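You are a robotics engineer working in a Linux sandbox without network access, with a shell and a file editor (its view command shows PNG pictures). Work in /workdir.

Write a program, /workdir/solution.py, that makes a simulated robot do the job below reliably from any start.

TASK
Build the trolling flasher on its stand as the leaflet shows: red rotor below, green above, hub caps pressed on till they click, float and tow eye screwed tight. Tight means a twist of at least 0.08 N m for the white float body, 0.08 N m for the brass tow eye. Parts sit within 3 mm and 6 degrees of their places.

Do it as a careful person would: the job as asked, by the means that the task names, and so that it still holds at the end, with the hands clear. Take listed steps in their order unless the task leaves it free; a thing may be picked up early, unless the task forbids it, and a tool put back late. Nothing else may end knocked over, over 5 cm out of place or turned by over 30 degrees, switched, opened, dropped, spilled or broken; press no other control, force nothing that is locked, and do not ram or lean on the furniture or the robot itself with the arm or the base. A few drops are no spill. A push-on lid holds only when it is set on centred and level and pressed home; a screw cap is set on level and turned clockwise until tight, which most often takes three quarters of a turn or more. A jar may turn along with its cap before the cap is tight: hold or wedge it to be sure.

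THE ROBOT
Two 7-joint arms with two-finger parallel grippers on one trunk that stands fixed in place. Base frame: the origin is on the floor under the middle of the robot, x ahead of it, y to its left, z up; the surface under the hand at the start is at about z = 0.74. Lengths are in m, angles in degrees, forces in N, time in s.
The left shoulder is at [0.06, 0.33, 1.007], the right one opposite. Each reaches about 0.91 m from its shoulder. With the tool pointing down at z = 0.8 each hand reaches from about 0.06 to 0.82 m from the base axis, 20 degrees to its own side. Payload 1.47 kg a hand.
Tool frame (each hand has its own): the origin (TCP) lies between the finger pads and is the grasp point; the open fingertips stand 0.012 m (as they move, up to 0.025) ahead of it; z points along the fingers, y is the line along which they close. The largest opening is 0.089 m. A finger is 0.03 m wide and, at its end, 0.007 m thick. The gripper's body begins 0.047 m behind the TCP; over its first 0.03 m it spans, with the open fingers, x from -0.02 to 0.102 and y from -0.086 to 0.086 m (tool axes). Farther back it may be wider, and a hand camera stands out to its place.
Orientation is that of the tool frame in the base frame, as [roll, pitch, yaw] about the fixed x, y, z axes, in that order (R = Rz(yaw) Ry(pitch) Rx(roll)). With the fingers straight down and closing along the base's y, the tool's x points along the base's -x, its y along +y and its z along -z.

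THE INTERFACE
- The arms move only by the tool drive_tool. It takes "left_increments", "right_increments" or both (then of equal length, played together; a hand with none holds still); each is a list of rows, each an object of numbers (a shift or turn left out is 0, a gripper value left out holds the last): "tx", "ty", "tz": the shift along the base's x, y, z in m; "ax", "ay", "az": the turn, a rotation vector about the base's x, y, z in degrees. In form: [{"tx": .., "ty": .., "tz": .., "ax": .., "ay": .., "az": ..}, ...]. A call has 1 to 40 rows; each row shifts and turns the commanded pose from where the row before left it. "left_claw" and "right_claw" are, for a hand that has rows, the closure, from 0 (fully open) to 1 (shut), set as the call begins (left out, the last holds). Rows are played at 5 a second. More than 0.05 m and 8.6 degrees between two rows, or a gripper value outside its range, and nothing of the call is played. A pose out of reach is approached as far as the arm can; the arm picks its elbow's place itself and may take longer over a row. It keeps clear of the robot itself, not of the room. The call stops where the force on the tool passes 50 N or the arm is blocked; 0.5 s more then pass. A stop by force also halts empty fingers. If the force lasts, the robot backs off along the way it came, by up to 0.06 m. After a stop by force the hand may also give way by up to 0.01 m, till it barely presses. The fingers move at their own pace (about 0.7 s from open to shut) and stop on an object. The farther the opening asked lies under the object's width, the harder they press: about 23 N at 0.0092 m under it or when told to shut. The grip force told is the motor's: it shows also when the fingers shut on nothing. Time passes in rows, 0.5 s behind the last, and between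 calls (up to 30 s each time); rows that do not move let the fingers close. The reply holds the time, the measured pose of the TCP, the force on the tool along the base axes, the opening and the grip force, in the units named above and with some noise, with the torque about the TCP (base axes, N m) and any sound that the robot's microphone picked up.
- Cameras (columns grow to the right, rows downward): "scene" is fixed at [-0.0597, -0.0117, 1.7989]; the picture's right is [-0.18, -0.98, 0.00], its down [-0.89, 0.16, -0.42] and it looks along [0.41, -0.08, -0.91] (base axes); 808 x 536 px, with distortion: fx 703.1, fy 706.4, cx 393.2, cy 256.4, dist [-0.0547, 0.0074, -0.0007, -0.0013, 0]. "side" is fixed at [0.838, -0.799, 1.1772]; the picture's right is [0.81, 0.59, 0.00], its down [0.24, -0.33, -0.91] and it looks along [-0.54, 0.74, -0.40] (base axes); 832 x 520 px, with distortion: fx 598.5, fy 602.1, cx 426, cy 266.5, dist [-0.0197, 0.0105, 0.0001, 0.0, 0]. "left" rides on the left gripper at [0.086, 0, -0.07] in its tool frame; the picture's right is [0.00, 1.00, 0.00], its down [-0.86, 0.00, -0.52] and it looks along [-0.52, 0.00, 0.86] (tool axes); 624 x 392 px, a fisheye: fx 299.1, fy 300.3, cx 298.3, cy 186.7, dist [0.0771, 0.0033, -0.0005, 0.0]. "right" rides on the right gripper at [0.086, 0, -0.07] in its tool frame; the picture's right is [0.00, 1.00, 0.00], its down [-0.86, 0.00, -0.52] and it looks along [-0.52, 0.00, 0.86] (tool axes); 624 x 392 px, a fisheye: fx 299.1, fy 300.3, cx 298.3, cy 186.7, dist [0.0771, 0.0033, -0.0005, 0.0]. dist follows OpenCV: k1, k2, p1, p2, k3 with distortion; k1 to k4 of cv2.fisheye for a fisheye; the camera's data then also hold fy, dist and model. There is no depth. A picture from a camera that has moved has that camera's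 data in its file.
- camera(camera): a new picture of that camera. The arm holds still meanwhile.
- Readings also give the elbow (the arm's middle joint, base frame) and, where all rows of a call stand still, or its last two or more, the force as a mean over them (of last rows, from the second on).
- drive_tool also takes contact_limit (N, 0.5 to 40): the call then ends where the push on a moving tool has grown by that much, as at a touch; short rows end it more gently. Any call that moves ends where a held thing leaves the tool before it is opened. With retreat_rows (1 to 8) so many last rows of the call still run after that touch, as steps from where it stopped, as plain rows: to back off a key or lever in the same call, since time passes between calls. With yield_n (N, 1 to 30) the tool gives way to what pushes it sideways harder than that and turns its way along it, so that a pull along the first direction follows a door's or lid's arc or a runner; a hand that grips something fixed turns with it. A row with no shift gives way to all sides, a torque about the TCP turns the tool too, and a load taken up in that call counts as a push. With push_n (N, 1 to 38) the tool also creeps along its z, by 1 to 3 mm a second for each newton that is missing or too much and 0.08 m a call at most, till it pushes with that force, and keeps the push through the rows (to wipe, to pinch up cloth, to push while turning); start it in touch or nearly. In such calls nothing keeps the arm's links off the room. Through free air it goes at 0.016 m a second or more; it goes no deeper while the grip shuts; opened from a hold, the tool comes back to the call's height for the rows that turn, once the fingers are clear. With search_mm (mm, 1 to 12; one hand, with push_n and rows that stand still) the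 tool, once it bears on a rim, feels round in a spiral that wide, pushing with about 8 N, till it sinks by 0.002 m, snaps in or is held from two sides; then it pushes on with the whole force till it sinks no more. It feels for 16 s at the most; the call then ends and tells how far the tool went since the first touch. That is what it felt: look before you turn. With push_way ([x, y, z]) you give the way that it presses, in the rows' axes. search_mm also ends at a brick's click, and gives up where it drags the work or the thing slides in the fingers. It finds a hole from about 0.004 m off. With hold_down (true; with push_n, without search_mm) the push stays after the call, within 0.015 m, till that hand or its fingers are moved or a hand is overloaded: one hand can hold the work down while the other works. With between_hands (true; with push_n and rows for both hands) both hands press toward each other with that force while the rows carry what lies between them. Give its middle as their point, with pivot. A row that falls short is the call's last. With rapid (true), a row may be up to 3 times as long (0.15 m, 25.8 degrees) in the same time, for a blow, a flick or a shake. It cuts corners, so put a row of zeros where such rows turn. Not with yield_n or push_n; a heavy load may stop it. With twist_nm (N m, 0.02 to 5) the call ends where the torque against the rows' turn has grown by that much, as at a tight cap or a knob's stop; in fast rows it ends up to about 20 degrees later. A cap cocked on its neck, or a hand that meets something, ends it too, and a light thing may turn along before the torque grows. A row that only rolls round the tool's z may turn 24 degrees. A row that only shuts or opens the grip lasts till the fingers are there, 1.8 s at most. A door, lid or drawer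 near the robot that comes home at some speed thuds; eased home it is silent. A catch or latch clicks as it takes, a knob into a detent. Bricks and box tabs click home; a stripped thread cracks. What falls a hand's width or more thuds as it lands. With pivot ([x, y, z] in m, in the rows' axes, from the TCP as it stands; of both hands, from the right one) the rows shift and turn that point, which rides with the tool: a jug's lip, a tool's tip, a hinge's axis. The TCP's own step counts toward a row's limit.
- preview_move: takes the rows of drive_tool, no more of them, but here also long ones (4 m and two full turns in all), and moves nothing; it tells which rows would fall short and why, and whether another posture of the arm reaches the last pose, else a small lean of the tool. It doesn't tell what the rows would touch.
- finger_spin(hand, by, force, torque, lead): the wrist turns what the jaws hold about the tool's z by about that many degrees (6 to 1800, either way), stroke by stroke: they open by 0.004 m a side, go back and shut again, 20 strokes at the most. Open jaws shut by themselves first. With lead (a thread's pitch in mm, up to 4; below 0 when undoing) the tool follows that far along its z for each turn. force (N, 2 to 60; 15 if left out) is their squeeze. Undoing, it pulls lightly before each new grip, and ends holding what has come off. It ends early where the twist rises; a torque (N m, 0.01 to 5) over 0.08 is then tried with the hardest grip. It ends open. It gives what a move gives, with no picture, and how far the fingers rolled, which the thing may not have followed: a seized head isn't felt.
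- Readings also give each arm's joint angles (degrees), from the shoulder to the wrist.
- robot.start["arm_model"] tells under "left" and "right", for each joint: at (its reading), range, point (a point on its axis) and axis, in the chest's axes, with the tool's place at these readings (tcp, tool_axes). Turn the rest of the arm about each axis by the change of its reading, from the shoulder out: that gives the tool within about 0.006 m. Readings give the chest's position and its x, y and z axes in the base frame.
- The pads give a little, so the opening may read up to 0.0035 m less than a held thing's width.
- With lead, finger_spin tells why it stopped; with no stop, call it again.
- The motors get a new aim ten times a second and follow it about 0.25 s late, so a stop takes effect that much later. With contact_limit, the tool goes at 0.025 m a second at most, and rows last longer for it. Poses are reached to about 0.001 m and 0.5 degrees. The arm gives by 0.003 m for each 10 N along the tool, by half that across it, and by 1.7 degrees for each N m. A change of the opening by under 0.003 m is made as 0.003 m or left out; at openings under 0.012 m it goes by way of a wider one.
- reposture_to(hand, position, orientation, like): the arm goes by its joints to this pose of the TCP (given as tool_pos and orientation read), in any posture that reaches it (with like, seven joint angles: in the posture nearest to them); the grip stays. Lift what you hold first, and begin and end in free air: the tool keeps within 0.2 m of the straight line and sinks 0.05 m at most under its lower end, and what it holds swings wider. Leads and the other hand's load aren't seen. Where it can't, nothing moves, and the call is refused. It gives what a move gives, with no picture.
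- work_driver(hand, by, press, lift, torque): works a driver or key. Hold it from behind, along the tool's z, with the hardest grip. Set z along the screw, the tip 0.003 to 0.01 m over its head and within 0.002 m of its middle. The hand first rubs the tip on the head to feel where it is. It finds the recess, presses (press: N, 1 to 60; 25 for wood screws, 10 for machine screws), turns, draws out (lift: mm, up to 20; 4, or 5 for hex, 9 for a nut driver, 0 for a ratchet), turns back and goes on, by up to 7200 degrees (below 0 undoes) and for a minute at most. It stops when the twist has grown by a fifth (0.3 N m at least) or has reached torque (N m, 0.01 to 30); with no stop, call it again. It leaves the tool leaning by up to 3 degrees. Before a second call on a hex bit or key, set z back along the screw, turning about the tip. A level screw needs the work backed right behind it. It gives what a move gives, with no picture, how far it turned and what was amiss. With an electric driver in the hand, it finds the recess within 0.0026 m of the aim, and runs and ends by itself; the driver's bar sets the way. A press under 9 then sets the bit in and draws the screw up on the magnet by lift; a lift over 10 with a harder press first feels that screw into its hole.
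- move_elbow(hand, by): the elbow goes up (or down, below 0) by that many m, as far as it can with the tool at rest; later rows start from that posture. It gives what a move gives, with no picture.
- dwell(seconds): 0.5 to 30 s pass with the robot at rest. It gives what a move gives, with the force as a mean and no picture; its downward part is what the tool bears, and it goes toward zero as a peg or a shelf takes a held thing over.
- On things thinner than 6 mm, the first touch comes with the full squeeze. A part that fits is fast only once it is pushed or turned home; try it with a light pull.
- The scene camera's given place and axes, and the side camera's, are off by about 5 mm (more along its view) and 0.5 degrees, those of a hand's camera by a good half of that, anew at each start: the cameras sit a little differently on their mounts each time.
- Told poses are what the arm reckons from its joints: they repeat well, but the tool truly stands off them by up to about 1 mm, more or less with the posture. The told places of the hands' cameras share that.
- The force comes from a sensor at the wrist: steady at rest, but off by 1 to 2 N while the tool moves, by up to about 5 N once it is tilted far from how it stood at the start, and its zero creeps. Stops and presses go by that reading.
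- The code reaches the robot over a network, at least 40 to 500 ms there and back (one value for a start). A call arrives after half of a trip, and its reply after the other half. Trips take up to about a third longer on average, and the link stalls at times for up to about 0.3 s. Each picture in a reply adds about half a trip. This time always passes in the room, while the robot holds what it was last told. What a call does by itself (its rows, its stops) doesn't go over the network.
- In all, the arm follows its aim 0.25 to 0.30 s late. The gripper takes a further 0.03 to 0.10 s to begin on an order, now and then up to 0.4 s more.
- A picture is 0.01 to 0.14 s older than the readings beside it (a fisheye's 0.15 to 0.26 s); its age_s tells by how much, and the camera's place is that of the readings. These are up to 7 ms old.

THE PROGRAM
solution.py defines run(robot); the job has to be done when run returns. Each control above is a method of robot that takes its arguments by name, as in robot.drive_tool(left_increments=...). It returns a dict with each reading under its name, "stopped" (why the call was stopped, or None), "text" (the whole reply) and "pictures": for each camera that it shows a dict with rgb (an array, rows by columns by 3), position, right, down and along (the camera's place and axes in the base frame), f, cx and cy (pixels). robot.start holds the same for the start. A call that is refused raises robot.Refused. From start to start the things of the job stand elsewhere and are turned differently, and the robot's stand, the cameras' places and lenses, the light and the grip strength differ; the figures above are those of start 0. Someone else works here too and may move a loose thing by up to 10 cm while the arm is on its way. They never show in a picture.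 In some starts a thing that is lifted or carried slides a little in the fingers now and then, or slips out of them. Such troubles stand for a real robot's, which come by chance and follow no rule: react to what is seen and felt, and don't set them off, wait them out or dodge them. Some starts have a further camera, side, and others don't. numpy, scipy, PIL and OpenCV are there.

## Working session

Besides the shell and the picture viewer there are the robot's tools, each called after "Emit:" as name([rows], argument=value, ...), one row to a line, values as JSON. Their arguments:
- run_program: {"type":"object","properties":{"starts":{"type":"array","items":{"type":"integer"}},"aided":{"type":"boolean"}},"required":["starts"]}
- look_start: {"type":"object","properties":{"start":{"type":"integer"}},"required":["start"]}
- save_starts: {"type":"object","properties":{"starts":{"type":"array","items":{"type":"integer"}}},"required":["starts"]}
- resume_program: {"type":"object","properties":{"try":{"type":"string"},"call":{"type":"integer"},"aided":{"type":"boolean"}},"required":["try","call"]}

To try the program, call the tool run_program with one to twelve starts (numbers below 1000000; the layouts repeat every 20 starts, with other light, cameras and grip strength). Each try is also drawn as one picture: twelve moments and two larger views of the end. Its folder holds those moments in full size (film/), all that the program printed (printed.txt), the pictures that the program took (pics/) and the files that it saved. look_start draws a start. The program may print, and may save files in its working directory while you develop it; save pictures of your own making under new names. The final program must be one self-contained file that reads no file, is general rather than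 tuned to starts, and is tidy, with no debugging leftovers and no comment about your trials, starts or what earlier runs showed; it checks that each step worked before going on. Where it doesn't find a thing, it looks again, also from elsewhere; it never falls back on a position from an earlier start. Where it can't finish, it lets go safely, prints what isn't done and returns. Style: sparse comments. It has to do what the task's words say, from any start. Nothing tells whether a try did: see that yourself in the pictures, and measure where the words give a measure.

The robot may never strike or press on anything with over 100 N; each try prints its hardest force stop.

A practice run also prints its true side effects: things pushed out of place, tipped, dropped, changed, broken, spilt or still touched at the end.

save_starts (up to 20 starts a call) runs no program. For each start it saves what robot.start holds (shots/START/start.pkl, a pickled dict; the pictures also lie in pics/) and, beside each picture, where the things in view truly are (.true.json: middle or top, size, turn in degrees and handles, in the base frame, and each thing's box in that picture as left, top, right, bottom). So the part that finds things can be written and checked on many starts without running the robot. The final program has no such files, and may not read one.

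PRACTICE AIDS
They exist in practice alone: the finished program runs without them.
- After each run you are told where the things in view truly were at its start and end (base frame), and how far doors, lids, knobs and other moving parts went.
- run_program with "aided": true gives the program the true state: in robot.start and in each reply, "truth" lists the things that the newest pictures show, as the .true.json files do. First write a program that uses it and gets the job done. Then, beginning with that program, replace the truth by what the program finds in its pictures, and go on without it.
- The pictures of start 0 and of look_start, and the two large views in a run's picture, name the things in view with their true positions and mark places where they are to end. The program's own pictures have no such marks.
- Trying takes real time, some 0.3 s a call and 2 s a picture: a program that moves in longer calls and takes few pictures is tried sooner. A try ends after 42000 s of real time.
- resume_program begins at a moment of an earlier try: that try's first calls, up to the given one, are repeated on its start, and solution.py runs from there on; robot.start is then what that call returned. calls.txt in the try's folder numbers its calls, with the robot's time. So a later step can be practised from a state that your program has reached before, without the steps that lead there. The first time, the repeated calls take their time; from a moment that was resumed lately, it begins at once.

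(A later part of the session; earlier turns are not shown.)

```bash
cd /workdir; cat src/i_hand.py src/h_arm.py
```

```text
OPEN = 88.9
STILL = [{}]


class Setback(Exception):
    """Something went wrong that another attempt may mend."""


class Lost(Setback):
    """Things no longer lie where they were seen."""


def line(A, B, step, degrees=6.0):
    far, turned_by = gap(A, B)
    count = max(1, math.ceil(max(far / step, turned_by / degrees) - 1e-6))
    return [between(A, B, (k + 1) / count) for k in range(count)]


def backed(T, distance):
    return shifted(T, -distance * T[:3, 2])


class Hand:
    """One arm with its gripper and camera. Openings are in mm."""

    def __init__(self, rig, name, chain):
        self.rig, self.name, self.chain = rig, name, chain
        self.side = 1 if name == 'left' else -1
        self.mount, self.cast, self.bias = MOUNT, 0.0, np.zeros(3)
        self.held = self.grip = self.width = self.sets = self.sent = None
        self.tried, self.since = [], 0

    def read(self, reply):
        R = Rotation.from_euler('xyz', reply[self.name + '_orientation'], degrees=True).as_matrix()
        self.told = pose(R, reply[self.name + '_tool_pos'])
        self.q = np.array(reply[self.name + '_joint angles'])
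        self.opening = reply[self.name + '_opening'] / MM
        self.force = np.array(reply[self.name + '_wrist_force'])
        self.moment = np.array(reply[self.name + '_moment'])

    @property
    def T(self):
        """The tool's pose, as its camera's data have it."""
        return shifted(self.told, self.bias)

    @property
    def order(self):
        """The pose that the arm has been told to keep. Rows count from here."""
        return shifted(self.sent, self.bias)

    @property
    def other(self):
        return self.rig.hands[OTHER[self.name]]

    @property
    def load(self):
        """The held part, as a list of (shape, pose in the tool frame)."""
        return [(self.held.shape, self.grip)] if self.held else []

    def stance(self, T=None, q=None, opening=None):
        return Stance(self.chain, self.T if T is None else T, self.q if q is None else q,
                      self.opening if opening is None else opening, self.load)

    def call(self, name, path, **arguments):
        """Makes a call that moves along the path. Returns why it was stopped, if it was."""
        stopped = self.rig.call(name, **arguments)['stopped'] or ''
        if stopped: note('stopped', self.name, stopped[:150], self.force, self.moment)
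        if "row's line" in stopped:
            fine = path[:1] + [S for A, B in itertools.pairwise(path) for S in line(A, B, 0.3 * MM, 0.3)]
            self.sent = shifted(min(fine, key=lambda S: np.dot(gap(S, self.T), (1 / MM, 1))), -self.bias)
        else:
            self.sent = self.told if stopped or 'push_n' in arguments else shifted(path[-1], -self.bias)
        for hand in (self, self.other):
            if hand.held and (hand.opening < min(hand.width / 3, 1) or hand is self and 'left the' in stopped):
                kind, hand.held = hand.held, None
                raise Lost(f'the {kind.name} slipped out of the fingers')
        return stopped

    def drive(self, poses, opening=None, rest=0, **options):
        """Goes through the poses. Returns why it was stopped, if it was."""
        poses = [self.order, *poses]
        rows = [dict(zip(('tx', 'ty', 'tz', 'ax', 'ay', 'az'), np.r_[B[:3, 3] - A[:3, 3], turn_of(B @ inv(A))].tolist()))
                for A, B in itertools.pairwise(poses)] + STILL * rest
        poses += poses[-1:] * rest
        if opening is not None:
            options[self.name + '_claw'] = float(np.clip(1 - opening / OPEN, 0, 1))
        for k in range(0, len(rows), 40):
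            stopped = self.call('drive_tool', poses[k:k + 41], **{self.name + '_increments': rows[k:k + 40]}, **options)
            if stopped:
                return stopped
        return ''

    def feel(self, goal, step, limit):
        """A straight move that ends at a touch. Tells whether there was one."""
        return bool(self.drive(line(self.order, goal, step), contact_limit=limit))

    def glide(self, goal):
        """A straight move through free air."""
        for leeway in (0.002, 0.006):
            if self.drive(line(self.order, goal, 0.025, 8)):
                break
            if gap(self.T, goal)[0] < leeway:
                return
            note('glide off', (self.T[:3, 3] - goal[:3, 3]) / MM, self.force)
            self.sent = self.told
        raise Lost(f'the {self.name} arm was held up')

    def jaws(self, opening):
        self.drive([], opening, rest=1)

    def let_go(self, opening=None):
        self.held = None
        self.jaws(opening or max(self.width, self.opening) + 2 * LEEWAY)

    def reposture(self, T, q):
        """Goes to the posture by the joints. Where the robot declines, rows take it along the same way."""
        angles = Rotation.from_matrix(T[:3, :3]).as_euler('xyz', degrees=True).tolist()
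        for share in (0.25, 0.33, 0.5, 1):
            try:
                stopped = self.call('reposture_to', [T], hand=self.name, position=(T[:3, 3] - self.bias).tolist(),
                                    orientation=angles, like=q.tolist())
                break
            except self.rig.robot.Refused:
                note('reposture refused', share, self.q, q)
                steps = np.linspace(self.q, self.q + share * (q - self.q), 8)
                poses = self.chain.forward(steps)[0]
                poses[:, :3, 3] += self.order[:3, 3] - poses[0, :3, 3]
                stopped = self.drive([S for A, B in itertools.pairwise(poses) for S in line(A, B, 0.025, 7)])
                if stopped:
                    break
        if np.abs(self.q - q).max() > 12: note('posture off', self.q, q)
        if stopped or gap(self.T, T)[0] > 0.01:
            self.sent = self.told
            raise Setback(f'the {self.name} arm was held up')

    def look(self):
        view = View(self.rig.robot.camera(camera=self.name)['pictures'][self.name], self.cast)
        view.tool = view.T @ inv(MOUNT)
        self.bias = view.tool[:3, 3] - self.told[:3, 3]
        view.T = view.tool @ self.mount
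        view.hands = gripper(view.tool, self.opening + 0.8)[:2] + gripper(self.other.T, self.other.opening + 0.8)
        return view

    def tune(self, views):
        """Learns the camera's place and colours from some of its views with open fingers, and corrects these."""
        self.mount, self.cast = calibrate(views, self.opening + 0.8), colour_cast([view.rgb for view in views])
        for view in views:
            view.T, view.cast = view.tool @ self.mount, self.cast
        return views


class Rig:
    def __init__(self, robot):
        self.robot, start = robot, robot.start
        chest = pose(Rotation.from_matrix(np.array(start['chest axes']).T).as_matrix(), start['chest position'])
        self.hands = {name: Hand(self, name, Chain(start['arm_model'][name], chest)) for name in HANDS}
        self.sounds = ''
        for hand in self.hands.values():
            hand.read(start)
            hand.sent = hand.told

    def call(self, name, **arguments):
        self.reply = reply = getattr(self.robot, name)(**arguments)
        self.sounds += str(reply.get('heard', ''))
        if 'heard' in reply: note('heard', reply['heard'])
        for hand in self.hands.values():
            hand.read(reply)
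        return reply


# --------------------------------------------------------- keeping clear

# Straight moves by which a hand gets into free air: back along its fingers, out to its own side, and up.
WAYS_OUT = np.array([(0, 0, 0), (0, 0, 3), (4, 0, 0), (0, 0, 7), (9, 0, 0), (0, 7, 2), (0, 0, 12), (8, 0, 8), (3, 13, 5),
                     (0, 0, 18)]) / 100
BALL_SIDES = unit([[0, 0, -1], [0.87, 0, -0.5], [0, 1, -0.1], [0.7, 0.7, -0.2], [0, -1, -0.3]])


def apart(these, those, reach):
    """Least distance between two lists of (shape, pose), up to `reach`."""
    if not those:
        return reach
    middles, radii = np.array([apply(T, s.middle) for s, T in those]), np.array([s.radius for s, _ in those])
    for shape, T in these:
        back = inv(T)
        outside = np.linalg.norm(np.maximum(np.abs(apply(back, middles) - shape.middle) - shape.half, 0), axis=1)
        for k in np.flatnonzero(outside < radii + reach):
            other, S = those[k][0], back @ those[k][1]
            reach = other.nearest(apply(inv(S), shape.vertices), shape.nearest(apply(S, other.cloud), reach))
    return reach


class Stance:
    """The room that an arm takes up, with its gripper and what that holds."""

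    def __init__(self, chain, T, q, opening, load=()):
        self.bodies = gripper(T, opening) + [(shape, T @ grip) for shape, grip in load]
        self.balls = chain.balls(q)


class Space:
    """What a hand has to keep clear of: the room, some bodies, and stances of the other arm."""

    def __init__(self, room, bodies, others=()):
        self.room, self.bodies, self.others = room, bodies, others

    def of_points(self, points, reach=0.004):
        flat = points.reshape(-1, 3)
        d, low, high = self.room.distance(flat), flat.min(0), flat.max(0)
        for shape, T in self.bodies:
            middle = apply(T, shape.middle)
            if norm(middle - np.clip(middle, low, high)) < shape.radius + reach:
                local = apply(inv(T), flat)
                near = (np.abs(local - shape.middle) < shape.half + reach).all(1)
                d[near] = np.minimum(d[near], shape.distance(local[near]))
        return d.reshape(points.shape[:-1])

    def of_bodies(self, bodies, reach):
        for shape, T in bodies:
            reach = min(reach, self.room.distance(apply(T, shape.cloud)).min())
        return apart(bodies, self.bodies, reach) if reach > -MM else reach

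    def of_arms(self, stance, reach):
        points = stance.balls[ARM_BALLS, None] + (BALL_RADII[ARM_BALLS, None, None] + 0.01) * BALL_SIDES
        reach = min(reach, self.room.above(points).min())
        for other in self.others:
            gaps = np.linalg.norm(stance.balls[:, None] - other.balls, axis=2) - BALL_RADII[:, None] - BALL_RADII
            reach = min(reach, gaps[ARM_BALLS[:, None] | ARM_BALLS].min())
        return reach

    def from_others(self, stance, reach):
        reach = self.of_arms(stance, reach)
        for other in self.others:
            reach = apart(stance.bodies, other.bodies, reach + 0.006) - 0.006 if reach > -MM else reach
        return reach

    def clearance(self, stance, reach=0.012):
        reach = self.from_others(stance, reach)
        return self.of_bodies(stance.bodies, reach) if reach > -MM else reach

    def open_spots(self):
        """The places on the table or a tray, one for each hand, with the most level room round them."""
        middle = self.room.stand[:3, 3]
        spots = middle + box(np.arange(-0.25, 0.1, 0.015), np.arange(-0.45, 0.46, 0.015), (0, 0.012))
        spots = spots[(spots[:, 0] > 0.28) & (np.abs(spots[:, 1] - middle[1]) > 0.13)]
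        level, room = np.ones(len(spots), bool), -0.06 * np.linalg.norm(spots - middle, axis=1)
        for radius in np.arange(0.01, 0.085, 0.01):
            ring = spots[level, None] + lathe((radius, 0.006), sides=20)
            level[level] = ((np.abs(self.of_points(ring, 0.007) - 0.006) < MM) & self.room.allows(ring)).all(1)
            room += 0.01 * level
            if not level.any():
                break
        return [spots[np.where((spots[:, 1] > middle[1]) == left, room, -1).argmax()] for left in (True, False)]

    def route(self, hand, goal):
        """Legs to the goal: (pose, None) for a straight move, (pose, joint angles) for a move by the joints."""
        ends = hand.T, goal
        ways = np.array([[shifted(backed(T, back), [0, out * hand.side, up]) for back, out, up in WAYS_OUT] for T in ends])
        qs, costs = (a.reshape(2, len(WAYS_OUT), -1) for a in hand.chain.solve(ways.reshape(-1, 4, 4)))
        usable = np.isfinite(costs[..., 0]) & (np.abs(qs - qs[:, :1]).max(2) < 60)
        if not usable[1, 0]:
            return None
        qs[0], usable[0, 0] = hand.q + qs[0] - qs[0, 0], True
        margins = [self.clearance(hand.stance(T, q)) for T, q in zip(ends, qs[:, 0])]
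        if margins[1] < MM:
            return None

        def straight(P, Q, q, margin):
            return all(self.clearance(hand.stance(T, q)) > margin for T in line(P, Q, 0.012))

        @functools.cache
        def leads_out(end, k):
            return (self.clearance(hand.stance(ways[end, k], qs[end, k])) > 0.01
                    and straight(ends[end], ways[end, k], qs[end, k], min(margins[end], 0.005) - MM))

        def swung(qa, qb):
            count = int(np.abs((qb - qa) * [1, 1, 1, 1, 0.6, 0.6, 0.4]).max() / 2.5) + 3
            steps = np.linspace(qa, qb, count)
            poses = hand.chain.forward(steps)[0]
            points = poses[:, :3, 3]
            stray = np.linalg.norm(points - np.linspace(points[0], points[-1], count), axis=1).max()
            if stray > 0.18 or points[:, 2].min() < points[[0, -1], 2].min() - 0.04:
                return False
            order = np.argsort(np.arange(1, count - 1) * 0.618 % 1) + 1
            return all(self.clearance(hand.stance(poses[k], steps[k])) > 0.009 for k in order)

        far, turned_by = gap(*ends)
        if far < 0.3 * MM and turned_by < 0.3:
            return []
        if (far < 0.08 and turned_by < 30 and np.abs(hand.q - qs[1, 0]).max() < 45
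                and straight(*ends, qs[1, 0], min(margins) - 2 * MM)):
            return [(goal, None)]
        detours = np.where(usable, np.linalg.norm(WAYS_OUT, axis=1) + 0.06 * WAYS_OUT.any(1), np.inf)
        for a, b in sorted(itertools.product(*map(np.flatnonzero, usable)), key=lambda k: detours[0, k[0]] + detours[1, k[1]]):
            if leads_out(0, a) and leads_out(1, b) and swung(qs[0, a], qs[1, b]):
                return [(ways[0, a], None)] * bool(a) + [(ways[1, b], qs[1, b])] + [(goal, None)] * bool(b)
        return None

# -------------------------------------------------------------------- arms

HOME = np.array([0, 0, 0, 110, 0, 70, 0.0])
DOWN = np.diag([-1.0, 1.0, -1.0])


def lean_and_yaw(R):
    """Splits tool orientations into a lean from straight down (rotation vector) and a yaw."""
    z = R[..., 2]
    axis = np.cross(-Z, z)
    lean = unit(axis + 1e-9 * X) * np.degrees(np.arctan2(np.linalg.norm(axis, axis=-1), -z[..., 2]))[..., None]
    upright = Rotation.from_rotvec(-lean, degrees=True).as_matrix() @ R @ DOWN
    return lean, np.degrees(np.arctan2(upright[..., 1, 0], upright[..., 0, 0]))


class Chain:
    """Kinematics of one arm, for many postures at once."""

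    def __init__(self, model, chest):
        self.at, self.range = np.array(model['at']), np.array(model['range'])
        self.axes = unit(np.array(model['axis'])) @ chest[:3, :3].T
        self.points = apply(chest, np.array(model['point']))
        self.tool = chest @ pose(Rotation.from_matrix(np.array(model['tool_axes']).T).as_matrix(), model['tcp'])
        self.skew = np.array([np.cross(np.eye(3), a) for a in self.axes])
        self.shoulder = self.points[0]
        T, _, axes = self.forward(HOME[None])
        self.home_azimuth = heading(T[0, :3, 3] - self.shoulder)
        self.home_yaw = lean_and_yaw(T[0, :3, :3])[1]
        self.sense = np.sign(axes[0, [0, 6], 2])

    def forward(self, q):
        a = np.radians(q - self.at)[..., None, None]
        turns = np.eye(3) + np.sin(a) * self.skew + (1 - np.cos(a)) * (self.skew @ self.skew)
        R, p = np.broadcast_to(np.eye(3), (len(q), 3, 3)), np.zeros((len(q), 3))
        points, axes = np.empty((len(q), 7, 3)), np.empty((len(q), 7, 3))
        for i in range(7):
            points[:, i], axes[:, i] = R @ self.points[i] + p, R @ self.axes[i]
            R = R @ turns[:, i]
            p = points[:, i] - R @ self.points[i]
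        T = np.zeros((len(q), 4, 4))
        T[:, :3, :3], T[:, :3, 3], T[:, 3, 3] = R @ self.tool[:3, :3], R @ self.tool[:3, 3] + p, 1
        return T, points, axes

    def azimuth(self, T):
        wrist = T[..., :3, 3] - 0.22 * T[..., :3, 2] - self.shoulder
        return np.degrees(np.arctan2(wrist[..., 1], wrist[..., 0]))

    def roll(self, T):
        """Yaw of the tool from the middle of the wrist's range."""
        return wrap(lean_and_yaw(T[..., :3, :3])[1] - self.home_yaw - self.azimuth(T) + self.home_azimuth)

    def descend(self, q, goals):
        pull = np.array([0, 0, 2e-5, 0, 3e-6, 0, 0])
        for _ in range(18):
            T, points, axes = self.forward(q)
            miss = np.c_[goals[:, :3, 3] - T[:, :3, 3],
                         0.2 * Rotation.from_matrix(goals[:, :3, :3] @ T[:, :3, :3].transpose(0, 2, 1)).as_rotvec()]
            J = np.concatenate([np.cross(axes, T[:, None, :3, 3] - points), 0.2 * axes], 2)
            H = J @ J.transpose(0, 2, 1) + np.diag(pull + 1e-4)
            step = np.linalg.solve(H, J @ miss[..., None] - (10 * pull * np.radians(q))[..., None])[..., 0]
            q = q + np.degrees(step) * np.minimum(1, 0.5 / (np.abs(step).max(1, keepdims=True) + 1e-9))
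            q = np.c_[np.clip(q, *self.range.T)[:, :6], wrap(q[:, 6])]
        room = np.minimum(q - self.range[:, 0], self.range[:, 1] - q)
        cost = 2 * (np.maximum(0, 1 - room / [45, 45, 45, 25, 45, 45, 45]) ** 2).sum(1) + (q[:, 4] / 110) ** 2
        cost += 0.4 * np.maximum(0, 1 - np.abs(q[:, 5]) / 25) + np.maximum(0, 1 - q[:, 3] / 60) ** 2 * 8
        bad = (np.linalg.norm(miss, axis=1) > 0.005) | (room.min(1) < 9) | (q[:, 3] < 30)
        return q, np.where(bad, np.inf, cost)

    def solve(self, goals):
        """Elbow-up postures for the tool poses, and a cost for each (infinite where out of reach)."""
        seed = np.tile(HOME, (len(goals), 1))
        seed[:, 0] = self.sense[0] * wrap(self.azimuth(goals) - self.home_azimuth)
        seed[:, 6] = self.sense[1] * self.roll(goals)
        q, cost = self.descend(seed, goals)
        twisted = np.flatnonzero(np.abs(q[:, 4]) > 90)
        if len(twisted):
            seed = q[twisted] * [1, 1, 1, 1, 1, -1, 1] - np.sign(q[twisted, 4:5]) * [0, 0, 0, 0, 180, 0, 180]
            other, other_cost = self.descend(seed, goals[twisted])
            better = other_cost < cost[twisted]
            q[twisted[better]], cost[twisted[better]] = other[better], other_cost[better]
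        return q, cost

    def posture(self, T):
        q, cost = self.solve(T[None])
        return q[0] if np.isfinite(cost[0]) else None

    def balls(self, q):
        """Middles of the balls (of BALL_RADII) that stand for the arm and its gripper."""
        (T,), (p,), (axes,) = self.forward(q[None])
        forearm = axes[4] * np.sign(axes[4] @ (p[4] - p[3]))
        return np.vstack([(p[1] + p[2]) / 2, p[2], p[3], p[4] - np.outer([0.32, 0.24, 0.16, 0.08, 0], forearm),
                          apply(T, [[0, 0, -0.25], [0, 0, -0.17], [0, 0, -0.08], [0, 0, -0.01], [0.086, 0, -0.075]])])


BALL_RADII = np.array([70, 80, 85, 70, 65, 65, 70, 70, 55, 50, 90, 50, 30]) * MM
ARM_BALLS = np.arange(len(BALL_RADII)) < 8
```

```bash
cd /workdir; cat src/j_plan.py
```

```text
# ------------------------------------------------------------------ grasps

# Room (mm a side) between pads and part before a grip, and on letting go.
GAPE, LEEWAY = 2.5, 2.5
STANDOFF, LIFT = 0.05, 0.022


def face(x=(0, 0), y=(0, 0), z=(0, 0)):
    return box(*[np.linspace(a, b, int((b - a) / 1.2) + 1) for a, b in (x, y, z)])


def pinches(kind):
    """Ways to squeeze a part: closing direction, width, points between the pads, step between grasps, and a cost.

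    The part can be set on from those that cost less than 0.5.
    """
    if kind.sort == 'keel':
        return [(Y, 12, face(x=(-18, 18), z=(0, 32)), 4, 0), (X, 36, face(y=(-6, 6), z=(0, 32)), 4, 0.3),
                (X, 5, face(z=(34, 86)), 5, 1), (Y, 5, face(z=(34, 86)), 5, 1)]
    if kind.sort == 'bead':
        return [(Y, 14.8, face(z=(1.5, 10.5)), 2, 0), (Z, 12, lathe((5, 6), sides=12), 3, 0.7)]
    if kind.sort == 'hub':
        return [(turn(Z * a) @ Y, *pinch) for a in range(0, 90, 15)
                for pinch in ((15, face(z=(11.5, 24)), 3, 0), (56, face(z=(0, 11.5)), 3, 0.3))]
    if kind.sort == 'cap':
        return [(Y, 17.4, face(z=(1.5, 10.3)), 1.5, 0), (Y, 47, face(z=(-2, 3.5)), 3, 1)]
    if kind.sort == 'float':
        return [(Y, 5, face(z=(46, 110)), 6, 0), (Y, 30, face(z=(15, 35)), 4, 0.5), (Y, 16, face(z=(0, 7.4)), 3, 0.7)]
    if kind.sort == 'eye':
        return [(Y, 4, face(x=(-10, 10), z=(13, 28)), 3, 0),
                (X, 26, face(y=(-2, 2), z=(13, 19)), 3, 1), (Z, 29.7, face(x=(-6, 6), y=(-2, 2), z=(14.85, 14.85)), 3, 1.2),
                *[(turn(Z * a) @ X, 14, face(z=(0, 7.5)), 1.5, 0.5) for a in range(0, 180, 30)]]
    pitch = turn(X * (30 if kind.colour == RED else -30))
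    return [(Y, 12, face(x=(-7.5, 11), z=(0, 11)), 2, 0),
            (pitch @ Z, 1, face(x=(22, 62), y=(-12, 12))[::3] @ pitch.T + [0, 0, 5.5], 6, 0.7),
            (Y, 8, face(x=(-4, 4), z=(-9, 0)), 3, 0.5), (X, 8, face(y=(-4, 4), z=(-9, 0)), 3, 0.5)]


def pad_places(faces, cloud, width, step):
    """Where the pads' ends may lie (x and z of the tool's axes, in which the points are given), with a cost for each."""
    reach = int((np.ptp(faces[:, 0]) / 2 + 13) / step)
    x = (faces[:, 0].min() + faces[:, 0].max()) / 2 + step * np.arange(-reach, reach + 1)
    z = np.arange(faces[:, 2].min() + 3.5, faces[:, 2].max() + 3.7 + step, min(step * 0.7, 4))
    grid = len(z), len(x)
    x, z = (a.reshape(-1, 1) for a in np.meshgrid(x, z))
    weight = np.clip(np.minimum(14.7 - np.abs(faces[:, 0] - x), 19.4 - np.abs(faces[:, 2] - z + 20.6)) / 2.5, 0, 1)
    share = weight / (weight.sum(1, keepdims=True) + 1e-9)
    middle = share @ faces
    spread = np.sqrt(np.maximum(share @ (faces ** 2).sum(1) - (middle ** 2).sum(1), 0)) * weight.max(1)
    out, aside, ahead = np.abs(cloud[:, 1] - faces[0, 1]) - width / 2, np.abs(cloud[:, 0] - x), cloud[:, 2] - z
    finger = np.maximum(np.maximum(aside - 15, ahead), out - GAPE - np.where(ahead < -9, 14, 7.2))
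    palm = np.maximum(aside - 32, ahead + finger_tip(width) + 47) - 3
    spare = np.minimum(np.where(out > 0.4, finger, 9), palm).min(1)
    cost = 2.5 / (spread + 0.01) + 0.015 * np.abs(middle[:, 0] - x[:, 0]) + 0.25 * np.maximum(0, 3 - spare)
    cost = np.where((spread > 1.3) & (spare > 1), cost, 99).reshape(grid)
    shallower = np.minimum.accumulate(np.vstack([np.full(grid[1], 99), cost[:-1]]))
    return np.c_[x, z, cost.ravel()][(cost < shallower - 0.02).ravel()]


class Grasps:
    """Poses of the tool in a part's frame. Those of one family differ only by a shift."""

    def __init__(self, rows):
        self.T, self.width, self.cost, self.sets, family = (np.array(column) for column in zip(*rows))
        _, self.first, self.family = np.unique(family, return_index=True, return_inverse=True)

    def fingers(self, gape):
        """Points on the fingers' ends, in the part's frame."""
        x, side, out, z = np.array([*itertools.product((-14, 0, 14), (-1, 1), (0, 7.2 + gape), (0,)),
                                    *itertools.product((-15, 15), (-1, 1), (5,), (-9, -20))]).T
        tips = np.array([finger_tip(w) for w in self.width])[:, None]
        local = np.stack(np.broadcast_arrays(x, side * (self.width[:, None] / 2 + out), tips + z), -1) * MM
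        return local @ self.T[:, :3, :3].transpose(0, 2, 1) + self.T[:, None, :3, 3]


@functools.cache
def grasps_of(kind):
    cloud = np.vstack([kind.shape.cloud, kind.shape.edge[kind.shape.sharp]]) / MM
    rows, families = [], itertools.count(0, 2)
    for closing, width, faces, step, extra in pinches(kind):
        for a in range(0, 360, 10 if kind.sort == 'vane' and not extra else 15):
            R = turn(closing * a) @ frame(closing, -Z if abs(closing[2]) < 0.8 else X)[:3, :3]
            family, y = next(families), faces[0] @ R[:, 1]
            for x, z, cost in pad_places(faces @ R, cloud @ R, width, step):
                T = pose(R, R @ [x, y, z - finger_tip(width)] * MM)
                straight = a == 0 and abs(x) < 0.1
                sets = extra < 0.5 and (straight or kind.sort not in ('cap', 'float', 'eye'))
                rows += [(T @ pose(turn(Z * 180 * k)), width, cost + extra, sets, family + k) for k in (0, 1)]
    return Grasps(rows)


def rough_grasps(kind, T):
    """Grasps from above on whatever sticks out farthest. They only serve to move a part into the open."""
    rows = []
    for yaw in range(0, 360, 10):
        R = (inv(T) @ pointing_down(yaw, Z))[:3, :3]
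        cloud, core = kind.shape.cloud @ R / MM, kind.core @ R / MM
        for x, tip in itertools.product(core[0] + np.arange(-16, 17, 4), cloud[:, 2].max() - np.array([1.2, 3, 6, 13.5])):
            inside = cloud[(np.abs(cloud[:, 0] - x) < 15) & (cloud[:, 2] < tip)]
            if len(inside) > 5 and cloud[:, 2].min() > tip - 60:
                low, high = inside[:, 1].min(), inside[:, 1].max()
                these, those = (inside[np.abs(inside[:, 1] - y) < 1][:, ::2] for y in (low, high))
                askew = np.linalg.norm(these[:, None] - those, axis=2).min() / (high - low + 1)
                if askew < 0.5 and high - low < 70:
                    G = pose(R, R @ [x, (low + high) / 2, tip - finger_tip(high - low)] * MM)
                    rim = min(min(tip - side[:, 1].min(), 15 - np.abs(side[:, 0] - x).min()) for side in (these, those))
                    lever = abs((these[:, 0].mean() + those[:, 0].mean()) / 2 - core[0])
                    rows.append((G, high - low, 8 * askew + 5 / (rim + 0.5) + lever / 10, False, yaw))
    return Grasps(rows) if rows else grasps_of(kind)


def rests(kind, up, spots, drop, space):
    """Free poses of a part that hangs with `up` upward a little over the spots."""
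    turns = [turn(Z * yaw) @ swing(up, Z) for yaw in range(0, 360, 30)]
    height = drop - ((kind.shape.vertices - kind.shape.middle) @ up).min()
    poses = [pose(R, spot + Z * height - R @ kind.shape.middle) for spot in spots for R in turns]
    return np.array([T for T in poses if space.of_bodies([(kind.shape, T)], 0.002) > 0.5 * MM])


def twins(kind, T):
    """The poses in which a part looks just as it does in this one."""
    poses = [T @ pose(turn(Z * a)) for a in range(0, 360, kind.spin or 15)]
    if kind.sort == 'bead':
        poses += [S @ pose(turn(X * 180), Z * 12 * MM) for S in poses]
    return np.array(poses)


def unspun(kind, T, before):
    """A round part's new pose, without the turn about its axis that no picture can show."""
    return T if kind.spin else pose(swing(before[:3, 2], T[:3, 2]) @ before[:3, :3], T[:3, 3])


def cheapest(bounds, exact, tries=400):
    """The best of exact(i), a tuple that begins with a cost no less than bounds[i], or None."""
    best = None
    for i in np.argsort(bounds, kind='stable')[:tries]:
        if bounds[i] >= (best[0] - 0.15 if best else np.inf):
            break
        found = exact(i)
        if found and (not best or found[0] < best[0]):
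            best = found
    return best


def crowding(clear):
    return np.where(clear > 0.7 * MM, 0.35 * np.maximum(0, 3.5 - clear / MM), np.inf)


class Holds:
    """How well a hand can take a part at one of some places, or set it on there, with each grasp."""

    def __init__(self, hand, grasps, places, space, setting):
        self.hand, self.grasps, self.places, self.space, self.setting = hand, grasps, places, space, setting
        self.gape = LEEWAY if setting else GAPE
        tools = places[:, None] @ grasps.T[grasps.first]
        lean = np.degrees(np.arccos(np.clip(-tools[..., 2, 2], -1, 1)))
        tried = (lean < 78) & (np.bincount(grasps.family, grasps.sets) >= setting)
        self.q, cost = np.zeros((*lean.shape, 7)), np.full(lean.shape, np.inf)
        if tried.any():
            self.q[tried], cost[tried] = hand.chain.solve(tools[tried])
        cost += 6 * np.maximum(0, (space.room.stand[1, 3] - tools[..., 1, 3] + 0.2 * tools[..., 1, 2]) * hand.side)
        for T in () if setting else hand.tried:
            cost += 1.2 * ((tools[..., :3, :3] * T[:3, :3]).sum((2, 3)) > 2.85)
        self.loose = np.where(grasps.sets >= setting, (cost + (lean / 50) ** 2)[:, grasps.family], np.inf)
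        self.bounds, self.fingers = self.loose.copy(), grasps.fingers(self.gape)
        for bounds, T in zip(self.bounds, places):
            ok = np.isfinite(bounds)
            if ok.any():
                bounds[ok] += crowding(space.of_points(apply(T, self.fingers[ok])).min(1))
        self.bound, self.known = self.bounds.min(0), {}

    def check(self, place, g):
        T, q = self.places[place] @ self.grasps.T[g], self.q[place, self.grasps.family[g]]
        opening = self.grasps.width[g] + 2 * self.gape
        near = self.space.of_bodies(gripper(T, self.grasps.width[g])[:1], 0.004)
        way = Z if self.setting else -T[:3, 2]
        for shift in (0 * Z, 0.012 * way, 0.028 * way, STANDOFF * way, LIFT * Z):
            if near > 0.7 * MM:
                stance = Stance(self.hand.chain, shifted(T, shift), q, opening)
                near = min(near, self.space.of_bodies(stance.bodies[1:], 0.008) - 0.003,
                           self.space.of_arms(stance, 0.004), self.space.of_bodies(stance.bodies[:1], 0.004))
        if near > 0.7 * MM and self.hand.chain.posture(shifted(T, STANDOFF * way)) is not None:
            return max(self.bounds[place, g], self.loose[place, g] + crowding(near)), self.places[place]

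    def exact(self, g):
        """Cost and place for one grasp, or None."""
        if g not in self.known:
            self.known[g] = cheapest(self.bounds[:, g], lambda place: self.check(place, g))
        return self.known[g]


def taking_over(G, width, ends, only=None):
    """Cost and grasp for a hand that takes a part over from the grasp G and then sets it on."""
    grasps, giver = ends.grasps, gripper(G, width + 2 * LEEWAY)
    spread = np.degrees(np.arccos(np.clip(grasps.T[:, :3, 2] @ G[:3, 2], -1, 1)))
    loose = np.where((spread > 55) & (spread < 145), grasps.cost + ((spread - 90) / 45) ** 2, np.inf)
    bounds = loose + ends.bound
    ok = np.flatnonzero(np.isfinite(bounds))
    if len(ok):
        points = apply(inv(G), ends.fingers[ok].reshape(-1, 3))
        bounds[ok] += crowding(giver[0][0].distance(points).reshape(len(ok), -1).min(1) - MM)

    def exact(g):
        near, opening = 0.005, grasps.width[g] + 2 * GAPE
        for a, b in ((0, 0), (0.012, 0), (0, 0.012), (0.03, 0), (0, 0.03)):
            if near > 1.7 * MM:
                these, those = gripper(backed(G, a), width + 2 * LEEWAY), gripper(backed(grasps.T[g], b), opening)
                near = min(apart(these[:1], those[:1], near), apart(these[1:], those, 0.009) - 0.004,
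                           apart(these[:1], those[1:], 0.009) - 0.004)
        end = near > 1.7 * MM and ends.exact(g)
        return end and (max(bounds[g], loose[g] + end[0] + crowding(near - MM)), g)

    return cheapest(bounds, exact, 25) if only is None else exact(only) or None


# Who takes a part with which grasp, the part's pose for that, and what for: to 'set' it on, 'pass' it on or 'move' it.
Pick = collections.namedtuple('Pick', 'cost hand grasps g place purpose')


def plan_pick(starts, purpose, bounds, onward, limit=np.inf):
    """The cheapest Pick, or None. onward(hand, g) costs what follows, at no less than bounds(hand)."""
    best = None
    for hand, start in starts.items():
        def exact(g):
            first = start.exact(g)
            last = first and onward(hand, g)
            return last and Pick(start.grasps.cost[g] + first[0] + last[0], hand, start.grasps, g, first[1], purpose)

        least = start.grasps.cost + start.bound + bounds(hand)
        found = cheapest(np.where(least < limit, least, np.inf), exact)
        if found and found.cost < limit:
            best, limit = found, found.cost
    return best


def plan_fetch(starts, ends):
    """How to pick a part up so that this hand, or after it the other, can set it on."""
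    def passed(hand, g):
        found = taking_over(ends[hand].grasps.T[g], ends[hand].grasps.width[g], ends[hand.other])
        return found and (found[0] + 2,)

    direct = plan_pick(starts, 'set', lambda hand: ends[hand].bound, lambda hand, g: ends[hand].exact(g))
    return plan_pick(starts, 'pass', lambda hand: (ends[hand].grasps.cost + ends[hand.other].bound).min() + 2.6, passed,
                     direct.cost if direct else np.inf) or direct


def plan_meeting(giver, G, width, space):
    """Where in the air the other hand can take the giver's part with the grasp G: the part's pose, or None."""
    taker, own = giver.other, inv(giver.grip)
    local = frame(own[:3, 2] - G[:3, 2], own[:3, 2] + G[:3, 2], (own[:3, 3] + G[:3, 3]) / 2)
    across, centre = -Y * giver.side, space.room.stand[:3, 3]
    places, bounds = [], []
    for x, y, z, yaw, pitch in itertools.product((-0.1, 0), (-0.24, -0.16, 0.16, 0.24), (0.09, 0.14, 0.2, 0.27),
                                                 (-30, 0, 30), (-25, 0)):
        spot = np.array([np.mean([T[0, 3] for _, T in space.room.trays]) + 0.03 + x, centre[1] + y, TABLE + z])
        R = turn(Z * yaw) @ turn(Y * pitch)
        places.append(frame(R @ across, R @ -Z, spot) @ inv(local))
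        bounds.append(5 * z + 2 * norm(spot - giver.T[:3, 3]))
    places = np.array(places)
    (qa, first), (qb, second) = giver.chain.solve(places @ own), taker.chain.solve(places @ G)

    def exact(i):
        held = giver.stance(places[i] @ own, qa[i])
        stances = [held, Stance(giver.chain, backed(places[i] @ own, STANDOFF), qa[i], giver.opening + 2 * LEEWAY),
                   Stance(taker.chain, places[i] @ G, qb[i], width + 2 * GAPE),
                   Stance(taker.chain, backed(places[i] @ G, STANDOFF), qb[i], OPEN)]
        if (all(space.clearance(stance, 0.02) > 0.018 for stance in stances)
                and Space(space.room, [], [held]).of_arms(stances[2], 0.01) > 0.005):
            return bounds[i], places[i]

    bounds = bounds + first + second
    found = cheapest(bounds, exact)
    return found and found[1]


def outlooks():
    """Tool poses whose camera looks at the origin, each with the camera's direction from there and a cost."""
    rows = []
    for yaw, rise, far, roll, off in itertools.product(range(0, 360, 15), (12, 22, 35, 50, 65), (0.15, 0.18, 0.22, 0.28),
                                                       (-50, 0, 50), (-20, -5, 10)):
        R = turn(Z * yaw) @ turn(Y * rise)
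        T = frame(R @ Z, R @ X, R @ X * -far) @ pose(turn(Z * roll) @ turn(X * off)) @ inv(MOUNT)
        rows.append((T, R @ -X, (far - 0.15) * 14 + (angle(T[:3, 2], -Z) / 75) ** 2))
    return [np.array(column) for column in zip(*rows)]


OUTLOOKS, OUTLOOK_SIDES, OUTLOOK_COSTS = outlooks()
OUTERMOST = np.vstack([box((-15, 15), (-50, 50), (12,)), box((0,), (-80, 80), (-45,)), box((-22, 32), (-53, 53), (-47, -110)),
                       box((-57, 104), (0,), (-85,))]) * MM


def plan_look(hand, points, space, bodies, banned=(), side=None, apart_by=80, rise=40):
    """A pose from which the hand's camera shows the points past the bodies, from `apart_by` degrees off a side."""
    centre = points.mean(0)
    poses = np.concatenate([OUTLOOKS, [shifted(hand.T, -centre)]])
    poses[:, :3, 3] += centre
    camera = hand.T @ MOUNT
    far, aim = norm(camera[:3, 3] - centre), angle(camera[:3, 2], centre - camera[:3, 3])
    sides = np.vstack([OUTLOOK_SIDES, unit(camera[:3, 3] - centre)])
    bounds = np.r_[OUTLOOK_COSTS, (far - 0.15) * 14 if aim < 24 else np.inf]
    bounds += ((np.degrees(np.arcsin(sides[:, 2])) - rise) / 35) ** 2
    if side is not None:
        bounds += ((np.degrees(np.arccos(np.clip(sides @ unit(side), -1, 1))) - apart_by) / (0.45 * apart_by)) ** 2
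    bounds += 12 * np.maximum(0, 0.1 - (poses[:, :3, 3] - 0.1 * poses[:, :3, 2] - space.room.stand[:3, 3])[:, 1] * hand.side)
    bounds += np.abs(hand.chain.roll(poses) - hand.chain.roll(hand.T)) / 300
    for T in banned:
        bounds[(np.linalg.norm(poses[:, :3, 3] - T[:3, 3], axis=1) < 0.04) & (poses[:, :3, 2] @ T[:3, 2] > 0.93)] = np.inf
    tried = np.flatnonzero(bounds < bounds.min() + 6)
    around = Space(space.room, space.bodies + [body for other in space.others for body in other.bodies[1:]])
    corners = OUTERMOST @ poses[tried, :3, :3].transpose(0, 2, 1) + poses[tried, None, :3, 3]
    bounds[tried[around.of_points(corners, 0.02).min(1) < 0.018]] = np.inf
    bounds += 2 * np.maximum(0, poses[:, :2, 2] @ unit(hand.chain.shoulder - centre)[:2])
    tried = np.argsort(bounds)[:300]
    q, cost = hand.chain.solve(poses[tried])

    def exact(i):
        T = poses[tried[i]]
        eye = apply(T, MOUNT[:3, 3])
        if space.clearance(hand.stance(T, q[i], OPEN), 0.014) > 0.012:
            hidden = np.any([shape.hides(apply(inv(S), eye), apply(inv(S), points), -4 * MM)
                             for shape, S in bodies + gripper(T, OPEN)[:1]], 0)
            return bounds[tried[i]] + cost[i] + 3 * hidden.mean(), T

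    found = cheapest(bounds[tried] + cost, exact, 150)
    return found and found[1]
```

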